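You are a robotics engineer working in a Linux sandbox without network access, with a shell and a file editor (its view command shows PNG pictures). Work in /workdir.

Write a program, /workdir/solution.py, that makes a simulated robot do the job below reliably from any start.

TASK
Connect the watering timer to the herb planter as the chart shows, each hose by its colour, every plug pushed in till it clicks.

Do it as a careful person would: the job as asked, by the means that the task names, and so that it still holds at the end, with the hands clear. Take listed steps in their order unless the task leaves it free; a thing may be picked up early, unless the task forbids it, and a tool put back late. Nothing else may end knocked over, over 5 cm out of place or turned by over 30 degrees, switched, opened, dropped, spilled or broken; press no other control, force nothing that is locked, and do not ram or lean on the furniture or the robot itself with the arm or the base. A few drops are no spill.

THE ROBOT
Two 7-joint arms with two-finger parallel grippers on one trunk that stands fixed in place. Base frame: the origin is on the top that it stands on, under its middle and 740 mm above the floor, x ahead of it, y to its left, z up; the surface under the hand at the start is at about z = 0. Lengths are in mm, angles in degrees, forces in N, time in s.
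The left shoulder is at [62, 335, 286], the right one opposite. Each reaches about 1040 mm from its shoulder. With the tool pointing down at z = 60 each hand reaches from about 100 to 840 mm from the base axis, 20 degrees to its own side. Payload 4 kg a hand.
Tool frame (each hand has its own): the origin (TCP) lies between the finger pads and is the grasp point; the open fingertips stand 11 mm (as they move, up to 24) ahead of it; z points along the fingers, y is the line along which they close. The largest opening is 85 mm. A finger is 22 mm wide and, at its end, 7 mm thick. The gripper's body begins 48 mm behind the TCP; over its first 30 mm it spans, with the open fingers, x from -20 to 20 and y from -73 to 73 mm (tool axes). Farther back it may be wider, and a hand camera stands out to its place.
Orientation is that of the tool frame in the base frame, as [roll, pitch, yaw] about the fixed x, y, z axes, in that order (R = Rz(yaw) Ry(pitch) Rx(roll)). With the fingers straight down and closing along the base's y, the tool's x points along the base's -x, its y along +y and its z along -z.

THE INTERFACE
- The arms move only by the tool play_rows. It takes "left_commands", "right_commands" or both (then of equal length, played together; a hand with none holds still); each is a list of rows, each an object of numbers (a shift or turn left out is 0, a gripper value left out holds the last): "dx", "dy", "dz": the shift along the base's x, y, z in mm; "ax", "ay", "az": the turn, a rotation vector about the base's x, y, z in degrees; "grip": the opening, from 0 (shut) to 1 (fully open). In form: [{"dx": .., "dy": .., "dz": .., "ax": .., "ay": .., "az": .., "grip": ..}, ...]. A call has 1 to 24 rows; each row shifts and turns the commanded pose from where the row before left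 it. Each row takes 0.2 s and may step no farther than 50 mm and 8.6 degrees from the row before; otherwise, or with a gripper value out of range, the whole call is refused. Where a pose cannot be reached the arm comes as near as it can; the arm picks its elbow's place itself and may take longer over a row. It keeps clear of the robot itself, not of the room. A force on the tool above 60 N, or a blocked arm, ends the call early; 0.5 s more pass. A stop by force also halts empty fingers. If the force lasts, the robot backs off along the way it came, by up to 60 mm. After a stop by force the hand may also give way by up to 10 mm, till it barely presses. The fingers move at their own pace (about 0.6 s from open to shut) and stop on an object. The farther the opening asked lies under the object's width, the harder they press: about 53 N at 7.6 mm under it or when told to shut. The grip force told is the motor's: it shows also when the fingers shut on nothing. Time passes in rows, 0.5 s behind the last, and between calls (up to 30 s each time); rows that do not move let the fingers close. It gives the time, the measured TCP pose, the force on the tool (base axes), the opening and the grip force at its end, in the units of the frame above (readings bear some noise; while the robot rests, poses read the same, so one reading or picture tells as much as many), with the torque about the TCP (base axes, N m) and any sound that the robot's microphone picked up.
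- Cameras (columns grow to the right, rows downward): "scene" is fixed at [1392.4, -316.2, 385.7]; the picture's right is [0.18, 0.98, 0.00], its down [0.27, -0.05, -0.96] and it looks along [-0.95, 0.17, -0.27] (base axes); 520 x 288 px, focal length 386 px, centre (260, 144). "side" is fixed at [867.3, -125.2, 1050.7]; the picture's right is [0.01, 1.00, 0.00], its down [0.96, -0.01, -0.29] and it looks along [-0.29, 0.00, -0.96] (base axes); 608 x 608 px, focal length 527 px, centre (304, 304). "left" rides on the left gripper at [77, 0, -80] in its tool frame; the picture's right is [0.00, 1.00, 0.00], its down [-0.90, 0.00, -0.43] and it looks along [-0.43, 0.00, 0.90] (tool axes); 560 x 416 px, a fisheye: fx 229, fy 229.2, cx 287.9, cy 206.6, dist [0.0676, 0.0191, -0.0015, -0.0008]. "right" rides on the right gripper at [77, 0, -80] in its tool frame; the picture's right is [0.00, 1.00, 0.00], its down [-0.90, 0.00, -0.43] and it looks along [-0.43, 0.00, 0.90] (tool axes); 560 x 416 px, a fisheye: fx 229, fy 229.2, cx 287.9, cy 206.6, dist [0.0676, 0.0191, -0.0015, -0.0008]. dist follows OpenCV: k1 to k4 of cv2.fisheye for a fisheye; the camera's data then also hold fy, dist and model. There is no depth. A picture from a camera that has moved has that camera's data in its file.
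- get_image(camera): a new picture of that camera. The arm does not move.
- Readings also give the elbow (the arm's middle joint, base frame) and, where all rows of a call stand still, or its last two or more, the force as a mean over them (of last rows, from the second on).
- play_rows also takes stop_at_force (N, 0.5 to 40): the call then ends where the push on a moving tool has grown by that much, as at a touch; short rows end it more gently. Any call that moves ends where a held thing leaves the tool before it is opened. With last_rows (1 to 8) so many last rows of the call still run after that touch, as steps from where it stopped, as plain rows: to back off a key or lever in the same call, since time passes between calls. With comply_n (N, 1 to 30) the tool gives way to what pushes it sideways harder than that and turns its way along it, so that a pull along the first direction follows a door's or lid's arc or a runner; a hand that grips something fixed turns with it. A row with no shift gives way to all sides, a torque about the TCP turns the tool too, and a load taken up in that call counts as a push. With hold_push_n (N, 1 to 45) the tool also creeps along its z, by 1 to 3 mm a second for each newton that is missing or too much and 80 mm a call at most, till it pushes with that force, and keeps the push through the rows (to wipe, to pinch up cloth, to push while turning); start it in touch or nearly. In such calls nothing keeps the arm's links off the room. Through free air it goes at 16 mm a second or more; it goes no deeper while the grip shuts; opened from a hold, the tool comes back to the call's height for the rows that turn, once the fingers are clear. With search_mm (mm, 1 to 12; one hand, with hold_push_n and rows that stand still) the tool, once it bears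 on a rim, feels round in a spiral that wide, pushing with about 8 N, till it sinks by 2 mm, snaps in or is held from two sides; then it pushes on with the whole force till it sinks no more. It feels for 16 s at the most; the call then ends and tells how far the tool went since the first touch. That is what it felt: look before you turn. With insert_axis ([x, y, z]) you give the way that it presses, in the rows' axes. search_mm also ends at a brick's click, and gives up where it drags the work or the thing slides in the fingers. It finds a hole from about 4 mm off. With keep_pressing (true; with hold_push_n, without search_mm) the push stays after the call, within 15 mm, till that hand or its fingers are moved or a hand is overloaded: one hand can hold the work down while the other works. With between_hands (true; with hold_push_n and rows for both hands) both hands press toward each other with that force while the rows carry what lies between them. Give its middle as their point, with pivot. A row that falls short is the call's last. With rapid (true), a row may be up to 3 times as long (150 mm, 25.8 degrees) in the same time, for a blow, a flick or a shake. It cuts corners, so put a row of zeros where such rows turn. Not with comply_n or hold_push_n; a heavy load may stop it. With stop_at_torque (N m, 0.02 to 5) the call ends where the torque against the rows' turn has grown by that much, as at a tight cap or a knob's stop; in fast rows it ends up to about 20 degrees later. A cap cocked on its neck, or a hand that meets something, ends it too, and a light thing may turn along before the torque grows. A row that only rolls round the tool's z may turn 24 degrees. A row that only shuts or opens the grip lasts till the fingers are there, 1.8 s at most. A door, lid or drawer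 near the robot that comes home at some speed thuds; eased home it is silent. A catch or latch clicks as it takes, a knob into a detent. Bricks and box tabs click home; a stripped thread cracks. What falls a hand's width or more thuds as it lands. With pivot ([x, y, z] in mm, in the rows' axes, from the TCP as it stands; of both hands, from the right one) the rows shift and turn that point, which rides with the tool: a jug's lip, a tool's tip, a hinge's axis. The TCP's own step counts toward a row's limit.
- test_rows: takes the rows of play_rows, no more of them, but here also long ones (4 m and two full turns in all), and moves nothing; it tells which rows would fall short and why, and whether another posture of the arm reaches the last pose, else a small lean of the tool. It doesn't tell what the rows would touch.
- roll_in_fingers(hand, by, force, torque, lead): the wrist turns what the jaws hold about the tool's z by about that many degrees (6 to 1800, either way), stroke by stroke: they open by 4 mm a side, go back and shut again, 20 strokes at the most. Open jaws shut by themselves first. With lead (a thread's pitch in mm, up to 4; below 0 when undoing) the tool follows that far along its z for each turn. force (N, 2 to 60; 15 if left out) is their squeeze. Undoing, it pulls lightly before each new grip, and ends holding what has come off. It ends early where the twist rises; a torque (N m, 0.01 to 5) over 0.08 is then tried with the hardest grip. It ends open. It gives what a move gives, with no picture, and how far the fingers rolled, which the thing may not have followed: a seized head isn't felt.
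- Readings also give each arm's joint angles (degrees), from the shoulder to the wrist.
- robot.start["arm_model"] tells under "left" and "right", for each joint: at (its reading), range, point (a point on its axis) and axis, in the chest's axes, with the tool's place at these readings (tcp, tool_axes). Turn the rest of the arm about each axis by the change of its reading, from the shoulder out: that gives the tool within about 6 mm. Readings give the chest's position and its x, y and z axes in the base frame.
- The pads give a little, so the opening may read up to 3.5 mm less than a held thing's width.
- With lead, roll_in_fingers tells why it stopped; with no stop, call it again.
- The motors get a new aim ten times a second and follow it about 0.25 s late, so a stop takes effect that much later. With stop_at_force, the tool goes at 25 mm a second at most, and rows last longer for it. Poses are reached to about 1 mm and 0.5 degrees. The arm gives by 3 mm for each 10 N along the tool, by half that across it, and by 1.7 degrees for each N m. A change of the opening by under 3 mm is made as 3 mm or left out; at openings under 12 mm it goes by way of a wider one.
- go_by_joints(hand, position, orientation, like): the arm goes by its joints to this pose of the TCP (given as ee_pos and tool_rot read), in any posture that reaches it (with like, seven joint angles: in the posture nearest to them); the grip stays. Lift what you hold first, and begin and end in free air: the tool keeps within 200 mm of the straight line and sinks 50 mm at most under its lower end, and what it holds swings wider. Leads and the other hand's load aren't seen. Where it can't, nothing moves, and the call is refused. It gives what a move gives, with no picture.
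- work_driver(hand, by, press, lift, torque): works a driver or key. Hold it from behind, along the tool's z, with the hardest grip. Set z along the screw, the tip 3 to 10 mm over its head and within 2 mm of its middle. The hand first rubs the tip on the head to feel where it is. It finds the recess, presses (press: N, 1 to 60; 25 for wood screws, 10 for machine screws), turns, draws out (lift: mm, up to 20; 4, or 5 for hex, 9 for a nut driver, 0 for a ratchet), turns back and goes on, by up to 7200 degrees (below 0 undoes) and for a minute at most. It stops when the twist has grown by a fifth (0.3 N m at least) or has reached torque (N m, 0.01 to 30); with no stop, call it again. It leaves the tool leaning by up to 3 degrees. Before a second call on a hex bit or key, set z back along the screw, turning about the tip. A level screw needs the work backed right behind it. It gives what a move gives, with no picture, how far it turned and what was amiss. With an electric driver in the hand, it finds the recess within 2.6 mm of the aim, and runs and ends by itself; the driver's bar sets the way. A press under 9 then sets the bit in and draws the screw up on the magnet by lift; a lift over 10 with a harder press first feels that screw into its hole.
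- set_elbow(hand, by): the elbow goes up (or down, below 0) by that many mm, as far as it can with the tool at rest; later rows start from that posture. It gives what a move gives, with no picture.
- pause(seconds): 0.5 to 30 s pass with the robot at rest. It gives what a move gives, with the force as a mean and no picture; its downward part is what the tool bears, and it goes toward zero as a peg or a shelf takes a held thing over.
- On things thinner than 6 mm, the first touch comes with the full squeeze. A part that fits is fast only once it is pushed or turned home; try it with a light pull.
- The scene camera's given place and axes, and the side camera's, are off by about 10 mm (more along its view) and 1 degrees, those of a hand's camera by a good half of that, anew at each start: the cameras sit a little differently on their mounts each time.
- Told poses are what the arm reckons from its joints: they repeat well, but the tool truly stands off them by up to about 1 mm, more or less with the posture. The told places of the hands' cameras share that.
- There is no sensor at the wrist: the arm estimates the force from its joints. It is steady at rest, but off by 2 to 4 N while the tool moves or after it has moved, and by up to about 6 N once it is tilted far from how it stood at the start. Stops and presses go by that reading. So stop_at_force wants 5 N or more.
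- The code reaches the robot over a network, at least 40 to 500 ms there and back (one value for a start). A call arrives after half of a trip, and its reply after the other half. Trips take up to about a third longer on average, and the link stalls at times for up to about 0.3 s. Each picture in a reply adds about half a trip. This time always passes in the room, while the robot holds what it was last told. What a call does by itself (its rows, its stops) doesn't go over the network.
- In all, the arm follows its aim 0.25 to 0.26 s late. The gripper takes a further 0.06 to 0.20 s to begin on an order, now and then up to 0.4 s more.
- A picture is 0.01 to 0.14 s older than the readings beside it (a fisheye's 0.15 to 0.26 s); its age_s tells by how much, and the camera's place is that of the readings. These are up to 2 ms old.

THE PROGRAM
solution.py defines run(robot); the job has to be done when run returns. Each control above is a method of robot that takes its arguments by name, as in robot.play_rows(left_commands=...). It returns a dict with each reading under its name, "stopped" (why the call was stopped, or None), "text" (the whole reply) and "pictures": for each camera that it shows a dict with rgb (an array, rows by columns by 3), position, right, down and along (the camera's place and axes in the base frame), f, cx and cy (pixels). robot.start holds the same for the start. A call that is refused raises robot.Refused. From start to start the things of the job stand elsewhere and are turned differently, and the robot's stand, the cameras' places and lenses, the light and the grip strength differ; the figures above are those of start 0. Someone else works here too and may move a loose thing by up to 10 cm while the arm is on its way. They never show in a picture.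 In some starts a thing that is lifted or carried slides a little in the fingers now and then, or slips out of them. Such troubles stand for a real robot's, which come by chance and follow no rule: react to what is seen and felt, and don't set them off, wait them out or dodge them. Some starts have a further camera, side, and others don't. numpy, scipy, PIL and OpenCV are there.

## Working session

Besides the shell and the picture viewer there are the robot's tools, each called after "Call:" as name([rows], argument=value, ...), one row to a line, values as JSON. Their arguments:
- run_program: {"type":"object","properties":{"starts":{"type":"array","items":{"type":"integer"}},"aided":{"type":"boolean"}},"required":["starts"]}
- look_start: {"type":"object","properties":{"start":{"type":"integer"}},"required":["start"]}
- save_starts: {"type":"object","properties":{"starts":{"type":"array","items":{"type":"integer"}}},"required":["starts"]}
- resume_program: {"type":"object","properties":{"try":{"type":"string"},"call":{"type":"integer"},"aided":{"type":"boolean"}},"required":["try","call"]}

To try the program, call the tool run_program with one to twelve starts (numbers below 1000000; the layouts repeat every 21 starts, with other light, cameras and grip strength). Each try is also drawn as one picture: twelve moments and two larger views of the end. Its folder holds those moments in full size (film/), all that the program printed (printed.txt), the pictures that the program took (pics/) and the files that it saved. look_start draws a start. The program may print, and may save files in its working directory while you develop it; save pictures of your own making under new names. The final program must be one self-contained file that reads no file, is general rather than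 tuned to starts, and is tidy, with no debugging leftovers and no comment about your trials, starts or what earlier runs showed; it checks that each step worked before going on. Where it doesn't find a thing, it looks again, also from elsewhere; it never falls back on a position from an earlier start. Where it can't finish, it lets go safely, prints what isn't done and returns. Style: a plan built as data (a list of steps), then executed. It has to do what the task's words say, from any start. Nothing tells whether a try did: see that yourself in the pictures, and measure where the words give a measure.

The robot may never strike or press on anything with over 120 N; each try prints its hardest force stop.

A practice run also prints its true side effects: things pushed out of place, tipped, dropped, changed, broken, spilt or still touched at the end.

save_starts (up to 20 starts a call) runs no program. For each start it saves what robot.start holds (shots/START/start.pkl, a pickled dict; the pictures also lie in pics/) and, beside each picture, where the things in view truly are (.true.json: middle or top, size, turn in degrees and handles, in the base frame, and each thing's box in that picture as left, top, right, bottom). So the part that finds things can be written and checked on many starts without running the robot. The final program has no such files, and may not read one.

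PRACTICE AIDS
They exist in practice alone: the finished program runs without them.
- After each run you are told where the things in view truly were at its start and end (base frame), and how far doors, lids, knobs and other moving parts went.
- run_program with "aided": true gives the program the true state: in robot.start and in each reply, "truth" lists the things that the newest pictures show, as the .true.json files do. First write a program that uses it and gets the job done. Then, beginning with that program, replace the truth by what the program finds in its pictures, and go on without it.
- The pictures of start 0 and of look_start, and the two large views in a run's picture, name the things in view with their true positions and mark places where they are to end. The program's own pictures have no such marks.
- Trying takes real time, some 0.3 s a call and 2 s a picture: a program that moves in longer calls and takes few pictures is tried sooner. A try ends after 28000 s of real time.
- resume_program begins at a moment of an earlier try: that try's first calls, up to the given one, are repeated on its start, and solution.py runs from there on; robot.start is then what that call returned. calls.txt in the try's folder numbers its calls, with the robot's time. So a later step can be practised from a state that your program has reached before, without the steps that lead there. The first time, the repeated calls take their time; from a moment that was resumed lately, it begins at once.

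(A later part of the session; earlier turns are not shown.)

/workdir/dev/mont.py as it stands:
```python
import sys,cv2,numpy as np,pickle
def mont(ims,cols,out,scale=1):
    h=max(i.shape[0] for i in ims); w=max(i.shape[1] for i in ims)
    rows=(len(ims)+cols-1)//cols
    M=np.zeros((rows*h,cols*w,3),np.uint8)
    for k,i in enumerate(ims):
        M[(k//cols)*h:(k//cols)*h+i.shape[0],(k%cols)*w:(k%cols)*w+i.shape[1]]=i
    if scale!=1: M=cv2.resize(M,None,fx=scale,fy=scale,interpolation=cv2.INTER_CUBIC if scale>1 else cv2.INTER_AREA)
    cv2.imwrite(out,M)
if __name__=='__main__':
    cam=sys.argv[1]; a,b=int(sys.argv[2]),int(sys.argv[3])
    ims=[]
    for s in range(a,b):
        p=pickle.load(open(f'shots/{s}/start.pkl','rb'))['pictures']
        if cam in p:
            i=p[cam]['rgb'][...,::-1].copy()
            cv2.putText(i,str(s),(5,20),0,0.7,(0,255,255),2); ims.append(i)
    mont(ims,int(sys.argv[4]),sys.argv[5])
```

View /workdir/dev/a.png

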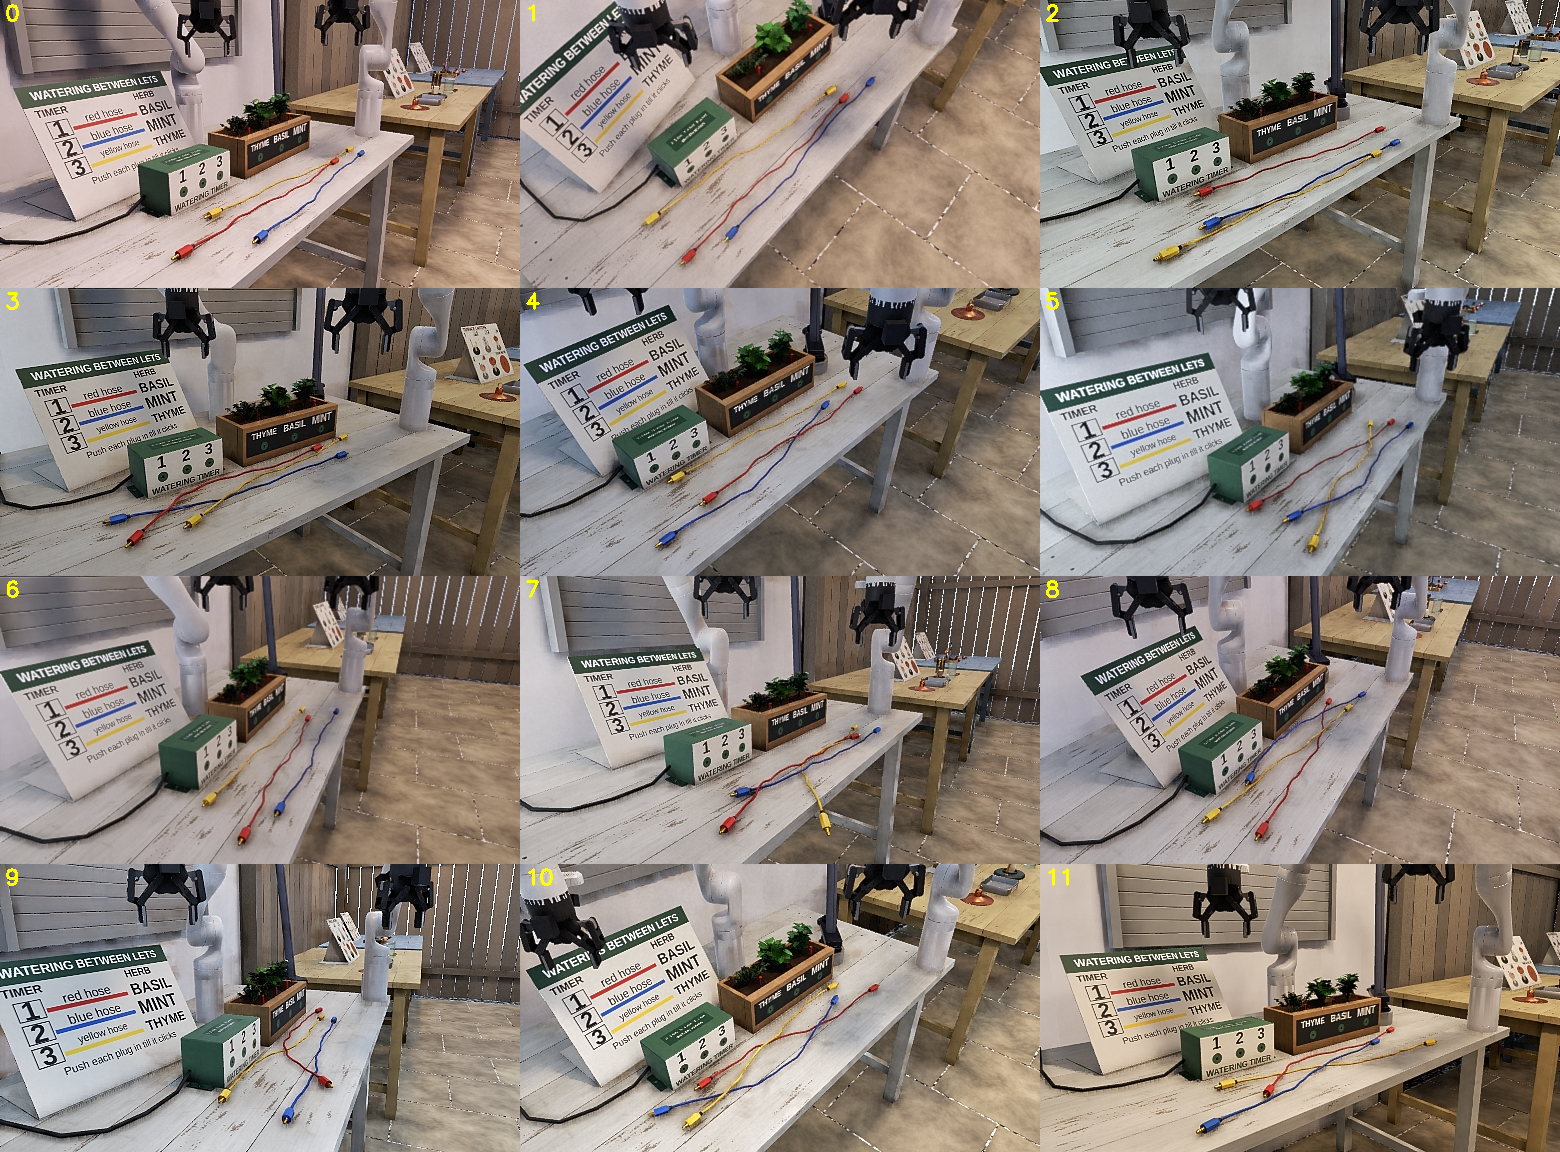

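View /workdir/dev/b.png

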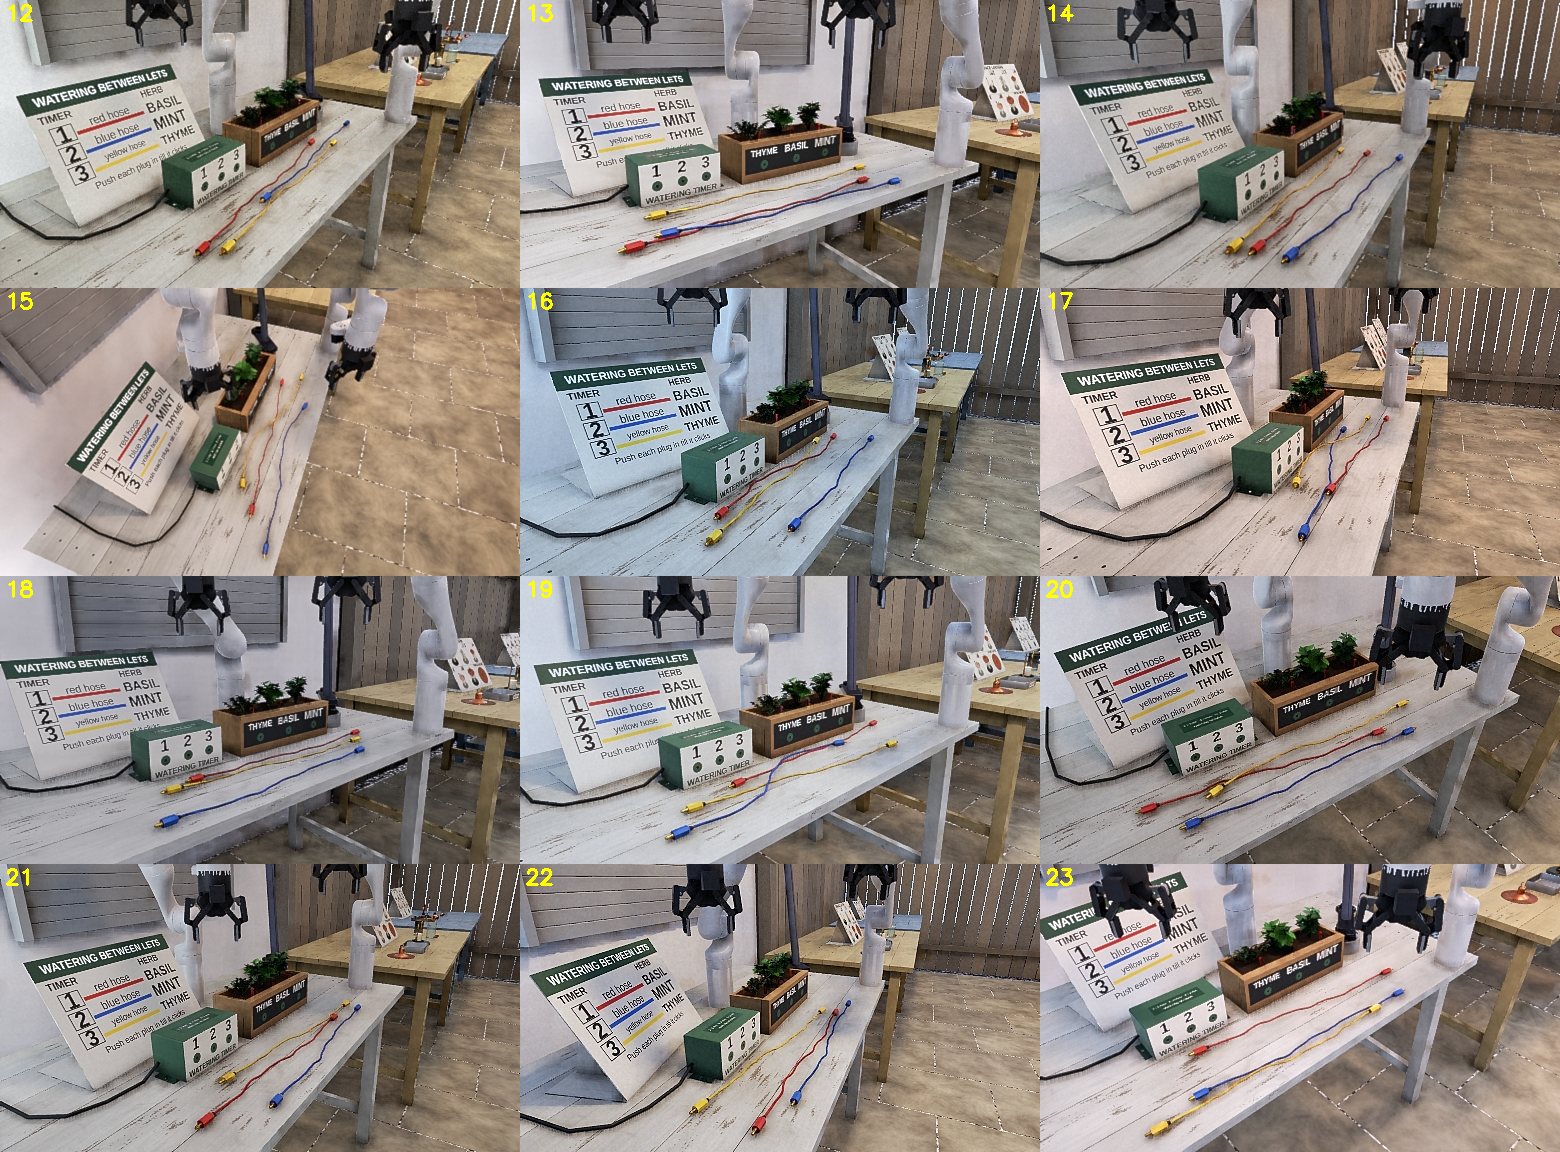

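View /workdir/dev/c.png

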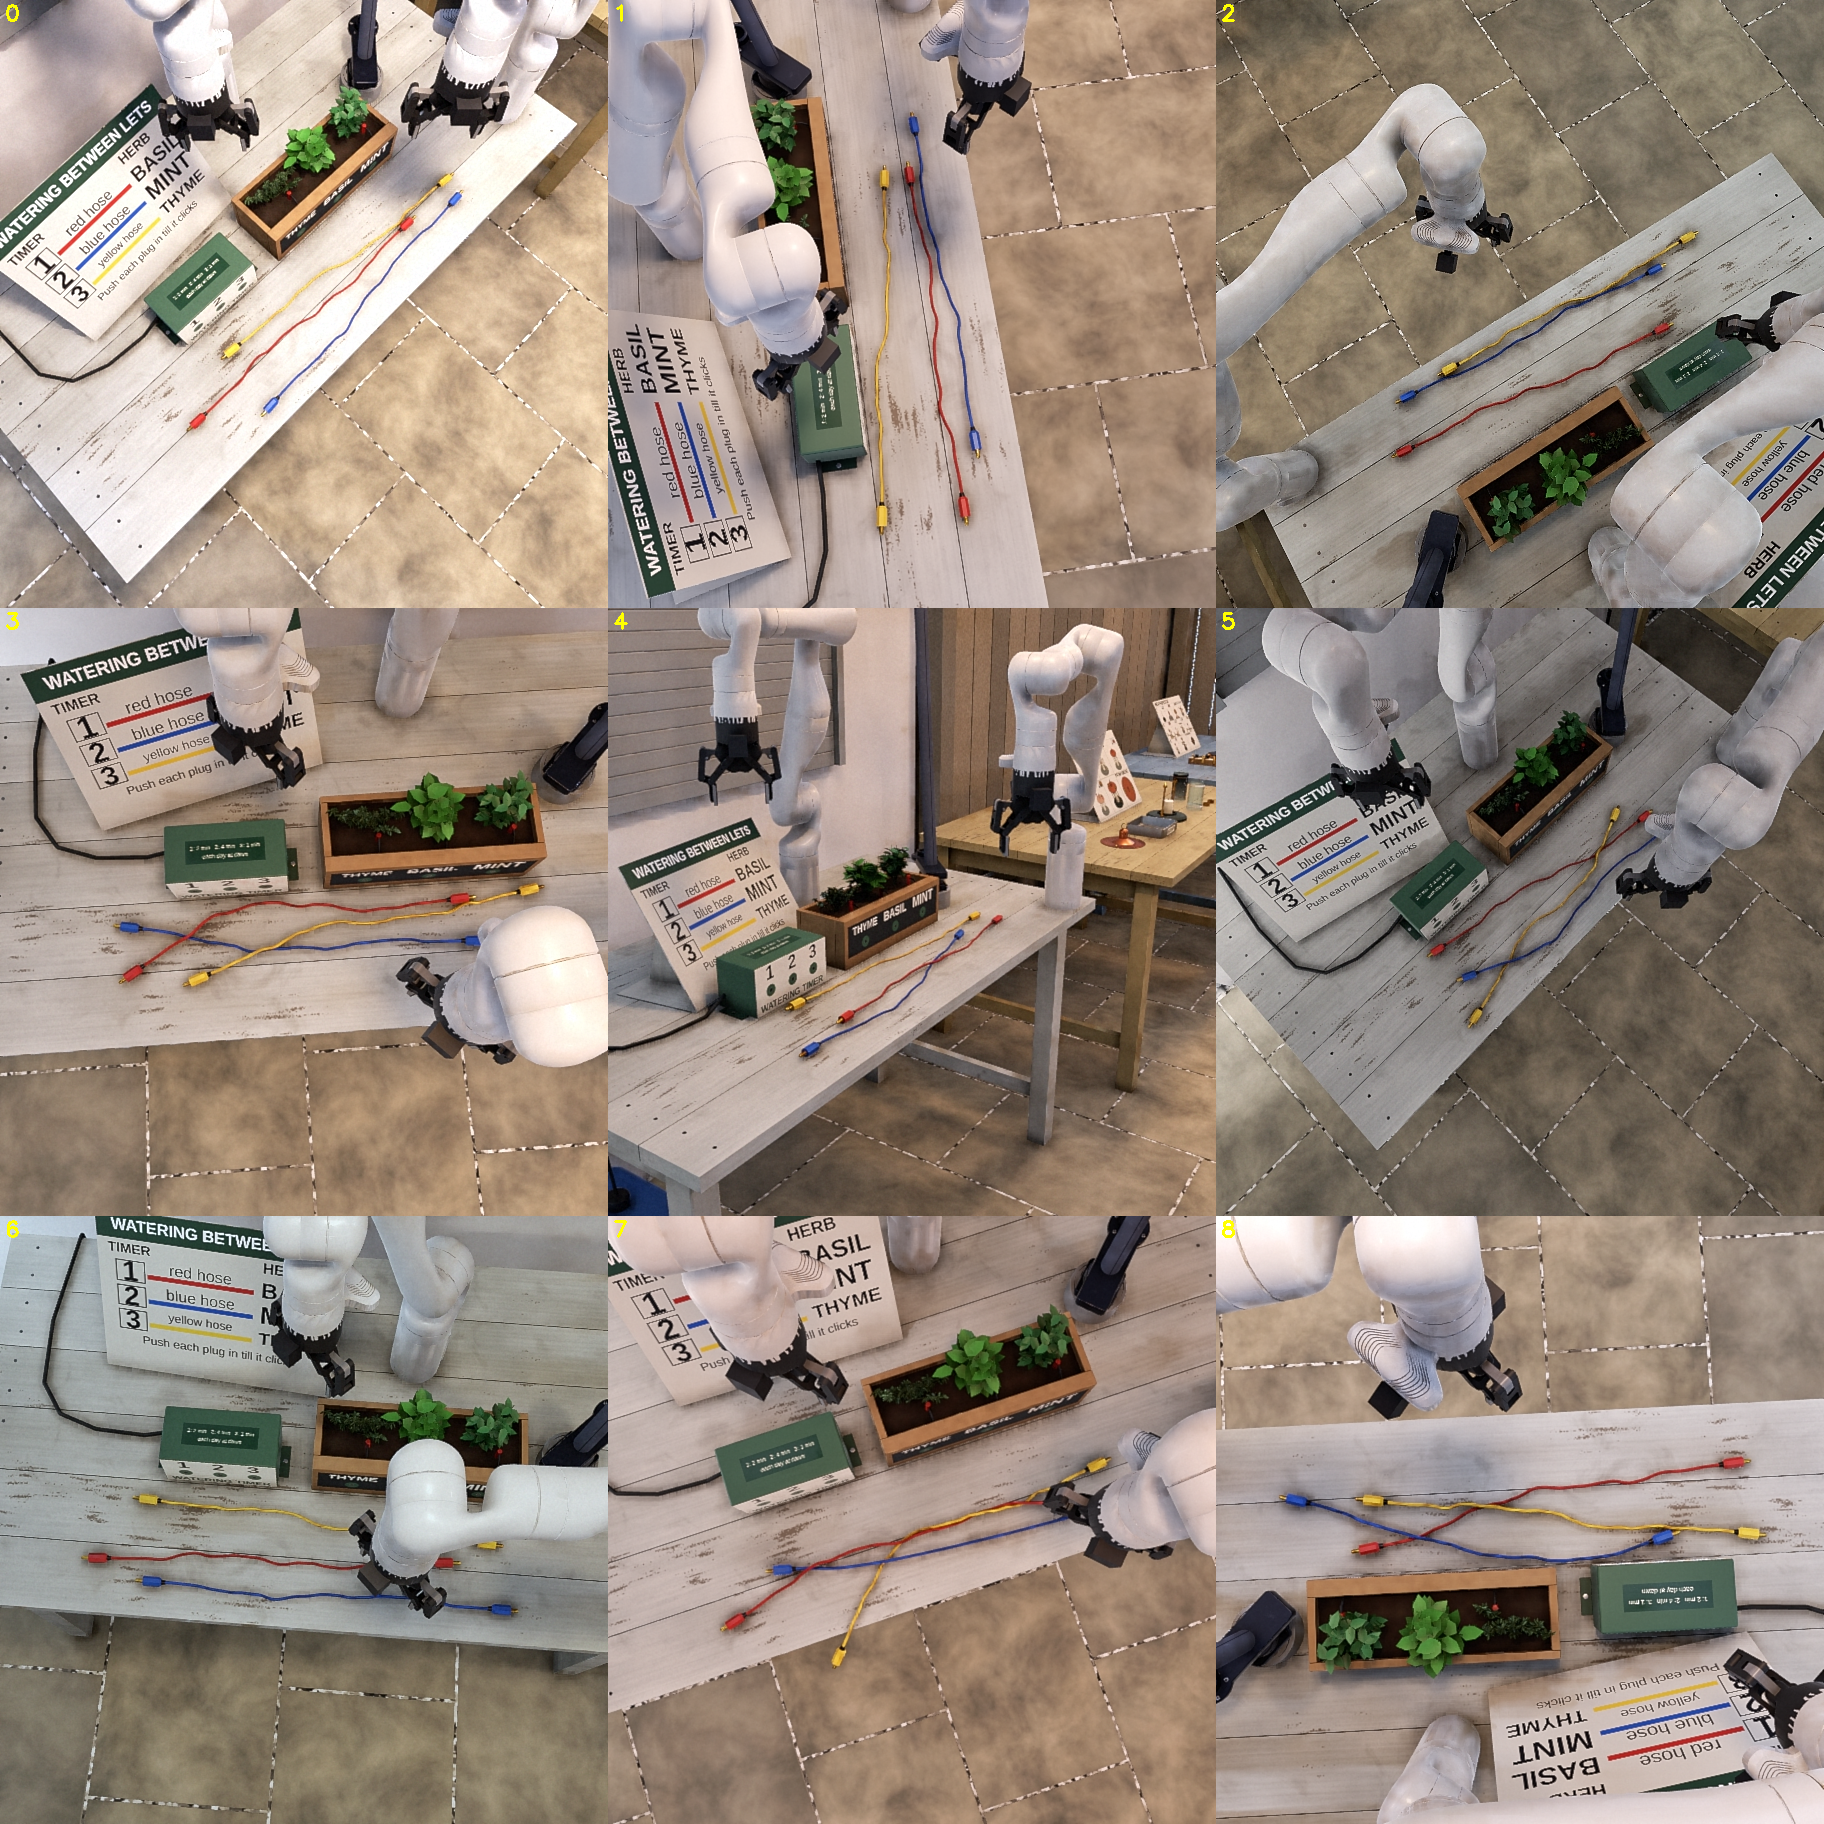

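```bash
cd /workdir; cat > dev/tab.py <<'E'
import json,pickle,glob,numpy as np
for s in range(40):
    st=pickle.load(open(f'shots/{s}/start.pkl','rb'))
    th={}
    for f in glob.glob(f'shots/{s}/pics/*.true.json'):
        for t in json.load(open(f))['things']:
            th[(t['name'],tuple(t['centre']))]=t
    print(s,list(st['pictures']),'L',st['left_ee_pos'],st['left_tool_rot'],'R',st['right_ee_pos'],st['right_tool_rot'],'chest',st['chest position'])
    print('    ',[(k[0].replace(' hose plug',''),[int(x) for x in k[1]],int(t.get('yaw',0)),t.get('tilt')) for k,t in th.items() if not k[0].endswith('hose')])
E
python3 dev/tab.py
```

```text
0 ['scene', 'right', 'left', 'side'] L [366.1, 85.0, 351.5] [-180.0, 0.0, 179.9] R [368.1, -275.0, 324.9] [180.0, 0.1, 180.0] chest [0.0, -0.2, 285.6]
     [('red', [784, -350, 8], -136, 90), ('red', [359, 92, 8], -136, 90), ('blue', [755, -207, 8], -132, 90), ('blue', [298, 202, 8], -132, 90), ('yellow', [644, -289, 8], -140, 90), ('yellow', [252, 183, 8], -140, 90), ('watering chart', [397, -503, 133], 140, 0)]
1 ['scene', 'right', 'left', 'side'] L [458.3, -31.3, 390.0] [180.0, 0.0, 179.8] R [466.4, -419.2, 349.7] [180.0, 0.1, 180.0] chest [-0.0, 0.0, 285.9]
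     [('red', [738, -423, 8], -135, 90), ('red', [302, 7, 8], -135, 90), ('blue', [691, -326, 8], -133, 90), ('blue', [246, 96, 8], -133, 90), ('yellow', [640, -515, 8], -143, 90), ('yellow', [270, -26, 8], -143, 90), ('watering chart', [332, -617, 133], 148, 0)]
2 ['scene', 'right', 'left', 'side'] L [540.1, 52.9, 320.5] [-180.0, -0.1, 179.9] R [475.8, -433.5, 292.1] [-180.0, -0.1, -179.9] chest [0.0, -0.1, 285.7]
     [('red', [528, -355, 8], -142, 90), ('red', [150, 127, 8], -142, 90), ('blue', [655, -317, 8], -140, 90), ('blue', [258, 150, 8], -140, 90), ('yellow', [745, -376, 8], -138, 90), ('yellow', [334, 79, 8], -138, 90), ('watering chart', [243, -573, 133], 146, 0)]
3 ['scene', 'right', 'left', 'side'] L [539.3, 63.5, 328.1] [180.0, 0.0, 180.0] R [430.4, -331.7, 291.4] [-180.0, 0.0, 179.9] chest [0.0, 0.1, 285.8]
     [('red', [778, -340, 8], -103, 88), ('red', [298, 5, 8], -131, 90), ('blue', [723, -404, 8], -146, 90), ('blue', [341, 72, 8], -139, 90), ('yellow', [712, -250, 8], -115, 88), ('yellow', [205, 87, 8], -126, 90), ('watering chart', [395, -538, 133], 149, 0)]
4 ['scene', 'right', 'left', 'side'] L [539.4, 64.9, 294.2] [-180.0, 0.0, 180.0] R [419.9, -449.1, 381.6] [-179.9, 0.1, -180.0] chest [-0.1, -0.1, 285.9]
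     [('red', [595, -290, 8], -133, 90), ('red', [153, 132, 8], -132, 90), ('blue', [702, -363, 8], -135, 90), ('blue', [230, 18, 8], -123, 90), ('yellow', [527, -376, 8], -139, 90), ('yellow', [121, 84, 8], -139, 90), ('watering chart', [288, -511, 133], 145, 0)]
5 ['scene', 'right', 'left', 'side'] L [543.4, 2.9, 281.5] [-179.9, 0.0, -180.0] R [404.3, -446.8, 366.6] [-180.0, 0.1, 180.0] chest [0.0, -0.1, 285.6]
     [('red', [583, -426, 8], -146, 90), ('red', [245, 83, 8], -141, 90), ('blue', [642, -354, 8], -160, 88), ('blue', [283, 128, 8], -142, 90), ('yellow', [735, -335, 8], -123, 90), ('yellow', [238, 9, 8], -114, 88), ('watering chart', [363, -624, 133], 123, 0)]
6 ['scene', 'right', 'left', 'side'] L [460.2, -13.1, 377.1] [-179.9, 0.2, 180.0] R [344.5, -304.9, 374.0] [-180.0, 0.0, 179.8] chest [-0.1, 0.1, 285.6]
     [('red', [744, -410, 8], -131, 90), ('red', [284, -5, 8], -131, 90), ('blue', [698, -316, 8], -135, 90), ('blue', [266, 119, 8], -135, 90), ('yellow', [611, -438, 8], -138, 90), ('yellow', [204, 19, 8], -138, 90), ('watering chart', [294, -598, 133], 130, 0)]
7 ['scene', 'right', 'left', 'side'] L [446.7, 110.2, 301.9] [-180.0, 0.0, 180.0] R [459.4, -290.2, 368.7] [180.0, 0.0, 180.0] chest [0.0, 0.1, 285.7]
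     [('red', [807, -309, 8], -121, 90), ('red', [369, 105, 8], -152, 89), ('blue', [691, -279, 10], -59, 95), ('blue', [315, 204, 8], -151, 90), ('yellow', [784, -122, -22], -92, 62), ('yellow', [275, 139, 8], -127, 90), ('watering chart', [298, -491, 133], 134, 0)]
8 ['scene', 'right', 'left', 'side'] L [458.3, -36.0, 387.7] [-180.0, 0.0, -180.0] R [418.6, -514.0, 348.1] [-179.9, 0.1, -180.0] chest [-0.2, -0.2, 285.8]
     [('red', [697, -370, 8], -130, 90), ('red', [195, -22, 8], -126, 90), ('blue', [532, -364, 8], -119, 90), ('blue', [176, 118, 8], -151, 90), ('yellow', [626, -463, 8], -144, 90), ('yellow', [257, 26, 8], -144, 90), ('watering chart', [278, -514, 133], 144, 0)]
9 ['scene', 'right', 'left', 'side'] L [543.0, 1.2, 316.3] [180.0, 0.0, 179.9] R [471.8, -518.1, 337.5] [-179.9, 0.1, -180.0] chest [-0.1, -0.1, 285.8]
     [('red', [633, -251, 9], -91, 90), ('red', [136, 36, 9], -147, 90), ('blue', [719, -383, 8], -131, 90), ('blue', [255, 18, 8], -131, 90), ('yellow', [604, -462, 8], -128, 90), ('yellow', [211, -2, 8], -139, 90), ('watering chart', [352, -648, 133], 121, 0)]
10 ['scene', 'right', 'left', 'side'] L [459.8, 5.2, 376.6] [180.0, 0.0, 180.0] R [460.9, -610.7, 291.3] [-179.9, 0.0, 179.9] chest [0.1, -0.0, 285.8]
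     [('red', [548, -379, 8], -137, 90), ('red', [190, 111, 8], -142, 90), ('blue', [619, -465, 8], -159, 90), ('blue', [242, -20, 8], -117, 89), ('yellow', [649, -393, 8], -136, 88), ('yellow', [173, -13, 8], -143, 90), ('watering chart', [316, -544, 133], 138, 0)]
11 ['scene', 'right', 'left', 'side'] L [459.8, 10.7, 389.7] [-180.0, 0.0, -180.0] R [427.3, -412.8, 316.3] [180.0, 0.0, 180.0] chest [0.1, 0.1, 285.9]
     [('red', [617, -291, 8], -99, 89), ('red', [118, 28, 8], -124, 90), ('blue', [761, -370, 8], -122, 90), ('blue', [249, -35, 8], -126, 90), ('yellow', [589, -387, 8], -140, 90), ('yellow', [249, 120, 8], -146, 90), ('watering chart', [315, -643, 133], 147, 0)]
12 ['scene', 'right', 'left', 'side'] L [542.5, 34.1, 311.1] [-180.0, 0.0, 179.9] R [387.6, -492.6, 357.2] [-180.0, -0.1, -180.0] chest [0.1, 0.0, 285.8]
     [('red', [712, -436, 8], -128, 90), ('red', [227, -60, 8], -128, 90), ('blue', [547, -278, 8], -131, 90), ('blue', [81, 120, 8], -130, 90), ('yellow', [716, -387, 8], -130, 90), ('yellow', [246, 8, 8], -130, 90), ('watering chart', [372, -602, 133], 134, 0)]
13 ['scene', 'right', 'left', 'side'] L [460.1, 0.7, 362.1] [-179.9, 0.1, 180.0] R [442.8, -511.6, 362.6] [-179.9, 0.1, -180.0] chest [-0.1, -0.1, 285.7]
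     [('red', [730, -375, 8], -134, 90), ('red', [290, 53, 8], -134, 90), ('blue', [671, -336, 8], -142, 88), ('blue', [282, 137, 8], -141, 90), ('yellow', [601, -392, 8], -136, 90), ('yellow', [177, 51, 8], -136, 90), ('watering chart', [310, -578, 133], 145, 0)]
14 ['scene', 'right', 'left', 'side'] L [543.6, 17.9, 284.1] [-179.9, 0.1, 179.9] R [431.0, -563.1, 324.5] [-180.0, -0.1, -180.0] chest [0.1, 0.0, 285.8]
     [('red', [677, -433, 8], -137, 90), ('red', [261, 16, 8], -137, 90), ('blue', [718, -385, 8], -141, 90), ('blue', [330, 89, 8], -141, 90), ('yellow', [660, -471, 8], -133, 90), ('yellow', [212, -53, 8], -133, 90), ('watering chart', [247, -562, 133], 133, 0)]
15 ['scene', 'right', 'left', 'side'] L [543.2, -11.0, 319.1] [-180.0, 0.0, 180.0] R [445.7, -388.0, 321.1] [-180.0, 0.0, -180.0] chest [-0.1, 0.1, 285.8]
     [('red', [671, -379, 8], -127, 90), ('red', [184, -6, 8], -128, 90), ('blue', [799, -392, 8], -127, 90), ('blue', [350, 15, 8], -147, 90), ('yellow', [572, -368, 8], -119, 90), ('yellow', [191, 92, 8], -138, 90), ('watering chart', [317, -615, 133], 139, 0)]
16 ['scene', 'right', 'left', 'side'] L [457.0, -46.4, 390.0] [-180.0, 0.0, -180.0] R [419.3, -466.3, 378.1] [-180.0, 0.1, -180.0] chest [-0.1, 0.0, 285.8]
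     [('red', [616, -445, 8], -129, 90), ('red', [194, -14, 8], -125, 90), ('blue', [695, -314, 8], -132, 90), ('blue', [242, 100, 8], -132, 90), ('yellow', [700, -469, 8], -130, 90), ('yellow', [223, -86, 8], -125, 90), ('watering chart', [277, -581, 133], 123, 0)]
17 ['scene', 'right', 'left', 'side'] L [457.9, 44.1, 390.3] [180.0, 0.0, -180.0] R [472.6, -392.2, 340.5] [180.0, 0.0, -180.0] chest [0.1, -0.0, 285.8]
     [('red', [638, -289, 8], -138, 90), ('red', [230, 168, 8], -138, 90), ('blue', [765, -413, 8], -128, 90), ('blue', [279, -42, 8], -134, 90), ('yellow', [579, -346, 8], -120, 90), ('yellow', [194, 112, 8], -135, 90), ('watering chart', [351, -582, 133], 120, 0)]
18 ['scene', 'right', 'left', 'side'] L [459.5, -16.6, 360.3] [-180.0, 0.0, 180.0] R [415.2, -352.6, 334.2] [180.0, 0.2, 179.9] chest [-0.0, 0.0, 285.9]
     [('red', [549, -348, 8], -135, 90), ('red', [117, 86, 8], -135, 90), ('blue', [747, -353, 8], -133, 90), ('blue', [301, 67, 8], -133, 90), ('yellow', [610, -384, 8], -138, 90), ('yellow', [200, 71, 8], -138, 90), ('watering chart', [349, -645, 133], 144, 0)]
19 ['scene', 'right', 'left', 'side'] L [459.4, 30.0, 390.3] [-180.0, 0.1, -179.9] R [429.8, -463.6, 329.0] [-179.9, 0.1, -180.0] chest [0.0, -0.0, 285.9]
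     [('red', [535, -332, 8], -131, 90), ('red', [69, 67, 8], -131, 90), ('blue', [735, -409, 8], -137, 90), ('blue', [264, -67, 8], -153, 90), ('yellow', [646, -406, 8], -141, 90), ('yellow', [271, 79, 8], -142, 90), ('watering chart', [358, -598, 133], 139, 0)]
20 ['scene', 'right', 'left', 'side'] L [542.5, 34.7, 321.8] [-180.0, 0.0, 180.0] R [453.3, -393.9, 343.6] [180.0, 0.0, 180.0] chest [-0.0, -0.0, 285.7]
     [('red', [671, -479, 8], -142, 90), ('red', [303, 11, 8], -143, 90), ('blue', [690, -368, 8], -139, 90), ('blue', [284, 91, 8], -139, 90), ('yellow', [596, -351, 8], -122, 88), ('yellow', [158, 75, 8], -136, 90), ('watering chart', [341, -574, 133], 145, 0)]
21 ['scene', 'right', 'left', 'side'] L [368.0, 78.0, 385.9] [-180.0, 0.0, 180.0] R [469.7, -273.3, 289.6] [180.0, 0.0, 179.9] chest [0.1, 0.1, 285.7]
     [('red', [784, -350, 8], -136, 90), ('red', [359, 92, 8], -136, 90), ('blue', [755, -207, 8], -132, 90), ('blue', [298, 202, 8], -132, 90), ('yellow', [644, -289, 8], -140, 90), ('yellow', [252, 183, 8], -140, 90), ('watering chart', [397, -503, 133], 140, 0)]
22 ['scene', 'right', 'left', 'side'] L [459.7, -16.4, 390.0] [-180.0, 0.0, 180.0] R [455.6, -431.0, 326.5] [-179.9, 0.1, -180.0] chest [-0.0, 0.0, 285.8]
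     [('red', [738, -424, 8], -135, 90), ('red', [302, 7, 8], -135, 90), ('blue', [691, -326, 8], -133, 90), ('blue', [246, 96, 8], -133, 90), ('yellow', [640, -515, 8], -143, 90), ('yellow', [270, -26, 8], -143, 90), ('watering chart', [331, -617, 133], 148, 0)]
23 ['scene', 'right', 'left', 'side'] L [539.7, 63.0, 310.2] [-180.0, 0.0, -180.0] R [520.5, -411.7, 316.2] [180.0, 0.0, 179.9] chest [-0.1, 0.1, 285.7]
     [('red', [528, -355, 8], -142, 90), ('red', [150, 127, 8], -142, 90), ('blue', [655, -317, 8], -140, 90), ('blue', [258, 150, 8], -140, 90), ('yellow', [745, -376, 8], -138, 90), ('yellow', [334, 79, 8], -138, 90), ('watering chart', [243, -573, 133], 146, 0)]
24 ['scene', 'right', 'left', 'side'] L [542.5, 36.5, 324.9] [-180.0, 0.0, 180.0] R [298.1, -729.6, 288.9] [-179.9, 0.0, 180.0] chest [-0.2, -0.2, 285.9]
     [('red', [778, -340, 8], -103, 88), ('red', [298, 5, 8], -131, 90), ('blue', [723, -404, 8], -146, 90), ('blue', [341, 72, 8], -139, 90), ('yellow', [712, -250, 8], -115, 88), ('yellow', [205, 87, 8], -126, 90), ('watering chart', [395, -538, 133], 149, 0)]
25 ['scene', 'right', 'left', 'side'] L [542.6, 33.7, 294.5] [-180.0, 0.0, -180.0] R [527.1, -425.9, 318.7] [180.0, 0.1, 179.9] chest [-0.1, -0.0, 285.8]
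     [('red', [595, -290, 8], -133, 90), ('red', [153, 132, 8], -132, 90), ('blue', [702, -363, 8], -135, 90), ('blue', [230, 18, 8], -123, 90), ('yellow', [527, -376, 8], -139, 90), ('yellow', [121, 84, 8], -139, 90), ('watering chart', [288, -511, 133], 145, 0)]
26 ['scene', 'right', 'left', 'side'] L [540.8, 48.2, 306.3] [-179.9, 0.0, 179.9] R [351.4, -297.1, 384.2] [180.0, 0.0, 179.9] chest [-0.0, 0.1, 285.8]
     [('red', [583, -426, 8], -146, 90), ('red', [245, 83, 8], -141, 90), ('blue', [642, -354, 8], -160, 88), ('blue', [283, 128, 8], -142, 90), ('yellow', [735, -335, 8], -123, 90), ('yellow', [238, 9, 8], -114, 88), ('watering chart', [363, -624, 133], 123, 0)]
27 ['scene', 'right', 'left', 'side'] L [458.3, 39.9, 369.4] [-180.0, 0.0, -180.0] R [426.1, -459.7, 343.6] [-180.0, 0.0, -180.0] chest [0.1, 0.1, 285.7]
     [('red', [744, -410, 8], -131, 90), ('red', [284, -5, 8], -131, 90), ('blue', [698, -316, 8], -135, 90), ('blue', [266, 119, 8], -135, 90), ('yellow', [612, -438, 8], -138, 90), ('yellow', [204, 19, 8], -138, 90), ('watering chart', [294, -597, 133], 130, 0)]
28 ['scene', 'right', 'left', 'side'] L [442.4, 126.9, 342.4] [180.0, 0.1, 180.0] R [426.6, -336.0, 298.0] [179.9, 0.1, 180.0] chest [-0.2, -0.0, 285.8]
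     [('red', [807, -309, 8], -121, 90), ('red', [369, 105, 8], -152, 89), ('blue', [691, -279, 10], -59, 95), ('blue', [315, 204, 8], -151, 90), ('yellow', [784, -122, -22], -92, 62), ('yellow', [275, 139, 8], -127, 90), ('watering chart', [298, -491, 133], 134, 0)]
29 ['scene', 'right', 'left', 'side'] L [543.4, -14.8, 290.2] [180.0, 0.0, -180.0] R [393.5, -488.3, 320.5] [-180.0, 0.0, 180.0] chest [-0.0, 0.1, 285.9]
     [('red', [697, -370, 8], -130, 90), ('red', [195, -22, 8], -126, 90), ('blue', [532, -364, 8], -119, 90), ('blue', [176, 118, 8], -151, 90), ('yellow', [626, -463, 8], -144, 90), ('yellow', [257, 26, 8], -144, 90), ('watering chart', [278, -514, 133], 144, 0)]
30 ['scene', 'right', 'left', 'side'] L [460.0, -5.4, 382.2] [180.0, 0.0, 180.0] R [405.3, -450.8, 344.0] [-180.0, 0.0, 180.0] chest [0.0, 0.1, 285.7]
     [('red', [633, -251, 9], -91, 90), ('red', [136, 36, 9], -147, 90), ('blue', [718, -383, 8], -131, 90), ('blue', [255, 18, 8], -131, 90), ('yellow', [604, -462, 8], -128, 90), ('yellow', [211, -2, 8], -139, 90), ('watering chart', [352, -648, 133], 121, 0)]
31 ['scene', 'right', 'left', 'side'] L [459.3, -20.3, 385.1] [180.0, 0.0, 180.0] R [395.4, -455.5, 322.1] [-179.8, 0.0, -180.0] chest [-0.1, -0.1, 285.7]
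     [('red', [548, -379, 8], -137, 90), ('red', [190, 111, 8], -142, 90), ('blue', [619, -465, 8], -159, 90), ('blue', [242, -20, 8], -117, 89), ('yellow', [649, -393, 8], -136, 88), ('yellow', [173, -13, 8], -143, 90), ('watering chart', [316, -544, 133], 138, 0)]
32 ['scene', 'right', 'left', 'side'] L [459.0, -30.4, 375.3] [-179.9, 0.1, 180.0] R [468.1, -417.2, 340.7] [-180.0, 0.1, 180.0] chest [0.1, 0.0, 285.8]
     [('red', [617, -291, 8], -99, 89), ('red', [118, 28, 8], -124, 90), ('blue', [761, -370, 8], -122, 90), ('blue', [249, -35, 8], -126, 90), ('yellow', [589, -387, 8], -140, 90), ('yellow', [249, 120, 8], -146, 90), ('watering chart', [315, -643, 133], 147, 0)]
33 ['scene', 'right', 'left', 'side'] L [459.8, -18.0, 358.8] [-180.0, 0.0, -180.0] R [421.7, -502.1, 328.1] [-179.9, 0.1, 179.9] chest [-0.2, -0.0, 285.8]
     [('red', [712, -436, 8], -128, 90), ('red', [227, -60, 8], -128, 90), ('blue', [547, -278, 8], -131, 90), ('blue', [81, 120, 8], -130, 90), ('yellow', [716, -387, 8], -130, 90), ('yellow', [246, 8, 8], -130, 90), ('watering chart', [372, -602, 133], 134, 0)]
34 ['scene', 'right', 'left', 'side'] L [456.8, 51.6, 376.8] [-179.9, 0.0, 179.9] R [474.4, -409.0, 327.8] [179.9, 0.1, 180.0] chest [-0.1, -0.0, 285.6]
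     [('red', [730, -375, 8], -134, 90), ('red', [290, 53, 8], -134, 90), ('blue', [671, -336, 8], -142, 88), ('blue', [282, 137, 8], -141, 90), ('yellow', [601, -392, 8], -136, 90), ('yellow', [177, 51, 8], -136, 90), ('watering chart', [310, -578, 133], 145, 0)]
35 ['scene', 'right', 'left', 'side'] L [459.6, 3.7, 379.7] [180.0, 0.0, -180.0] R [390.8, -489.8, 340.9] [-180.0, 0.0, -179.7] chest [0.0, -0.0, 285.8]
     [('red', [677, -433, 8], -137, 90), ('red', [261, 16, 8], -137, 90), ('blue', [718, -385, 8], -141, 90), ('blue', [330, 89, 8], -141, 90), ('yellow', [660, -471, 8], -133, 90), ('yellow', [212, -53, 8], -133, 90), ('watering chart', [247, -562, 133], 133, 0)]
36 ['scene', 'right', 'left', 'side'] L [459.5, 6.8, 364.4] [180.0, 0.0, -180.0] R [417.4, -468.2, 316.0] [180.0, 0.1, -180.0] chest [-0.1, -0.2, 285.9]
     [('red', [671, -379, 8], -127, 90), ('red', [184, -6, 8], -128, 90), ('blue', [799, -392, 8], -127, 90), ('blue', [350, 15, 8], -147, 90), ('yellow', [572, -368, 8], -119, 90), ('yellow', [191, 92, 8], -138, 90), ('watering chart', [317, -615, 133], 139, 0)]
37 ['scene', 'right', 'left', 'side'] L [459.1, 26.0, 374.3] [-180.0, 0.0, 180.0] R [408.6, -454.2, 356.9] [-179.9, 0.1, -180.0] chest [0.1, -0.1, 285.8]
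     [('red', [616, -445, 8], -129, 90), ('red', [194, -14, 8], -125, 90), ('blue', [695, -314, 8], -132, 90), ('blue', [242, 100, 8], -132, 90), ('yellow', [700, -470, 8], -130, 90), ('yellow', [223, -86, 8], -125, 90), ('watering chart', [277, -581, 133], 123, 0)]
38 ['scene', 'right', 'left', 'side'] L [539.7, 60.7, 284.7] [-180.0, 0.0, -180.0] R [499.9, -404.7, 282.6] [-180.0, 0.1, -180.0] chest [0.1, 0.2, 285.7]
     [('red', [638, -289, 8], -138, 90), ('red', [230, 168, 8], -138, 90), ('blue', [765, -413, 8], -128, 90), ('blue', [279, -42, 8], -134, 90), ('yellow', [579, -346, 8], -120, 90), ('yellow', [194, 112, 8], -135, 90), ('watering chart', [351, -582, 133], 120, 0)]
39 ['scene', 'right', 'left', 'side'] L [543.2, 1.8, 325.6] [-180.0, 0.0, -180.0] R [465.0, -420.9, 353.2] [-180.0, 0.0, 179.9] chest [0.0, 0.1, 285.8]
     [('red', [549, -348, 8], -135, 90), ('red', [117, 86, 8], -135, 90), ('blue', [747, -353, 8], -133, 90), ('blue', [301, 67, 8], -133, 90), ('yellow', [610, -384, 8], -138, 90), ('yellow', [200, 71, 8], -138, 90), ('watering chart', [349, -645, 133], 144, 0)]
```

```bash
cd /workdir; python3 dev/mont.py left 0 12 3 dev/a.png; python3 dev/mont.py right 0 12 3 dev/b.png; python3 - <<'E'
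import cv2
a=cv2.imread('shots/13/pics/000_scene.png')[80:270,80:400]
cv2.imwrite('dev/c.png',cv2.resize(a,None,fx=5,fy=5,interpolation=cv2.INTER_CUBIC))
E
```

```text
(no output)
```

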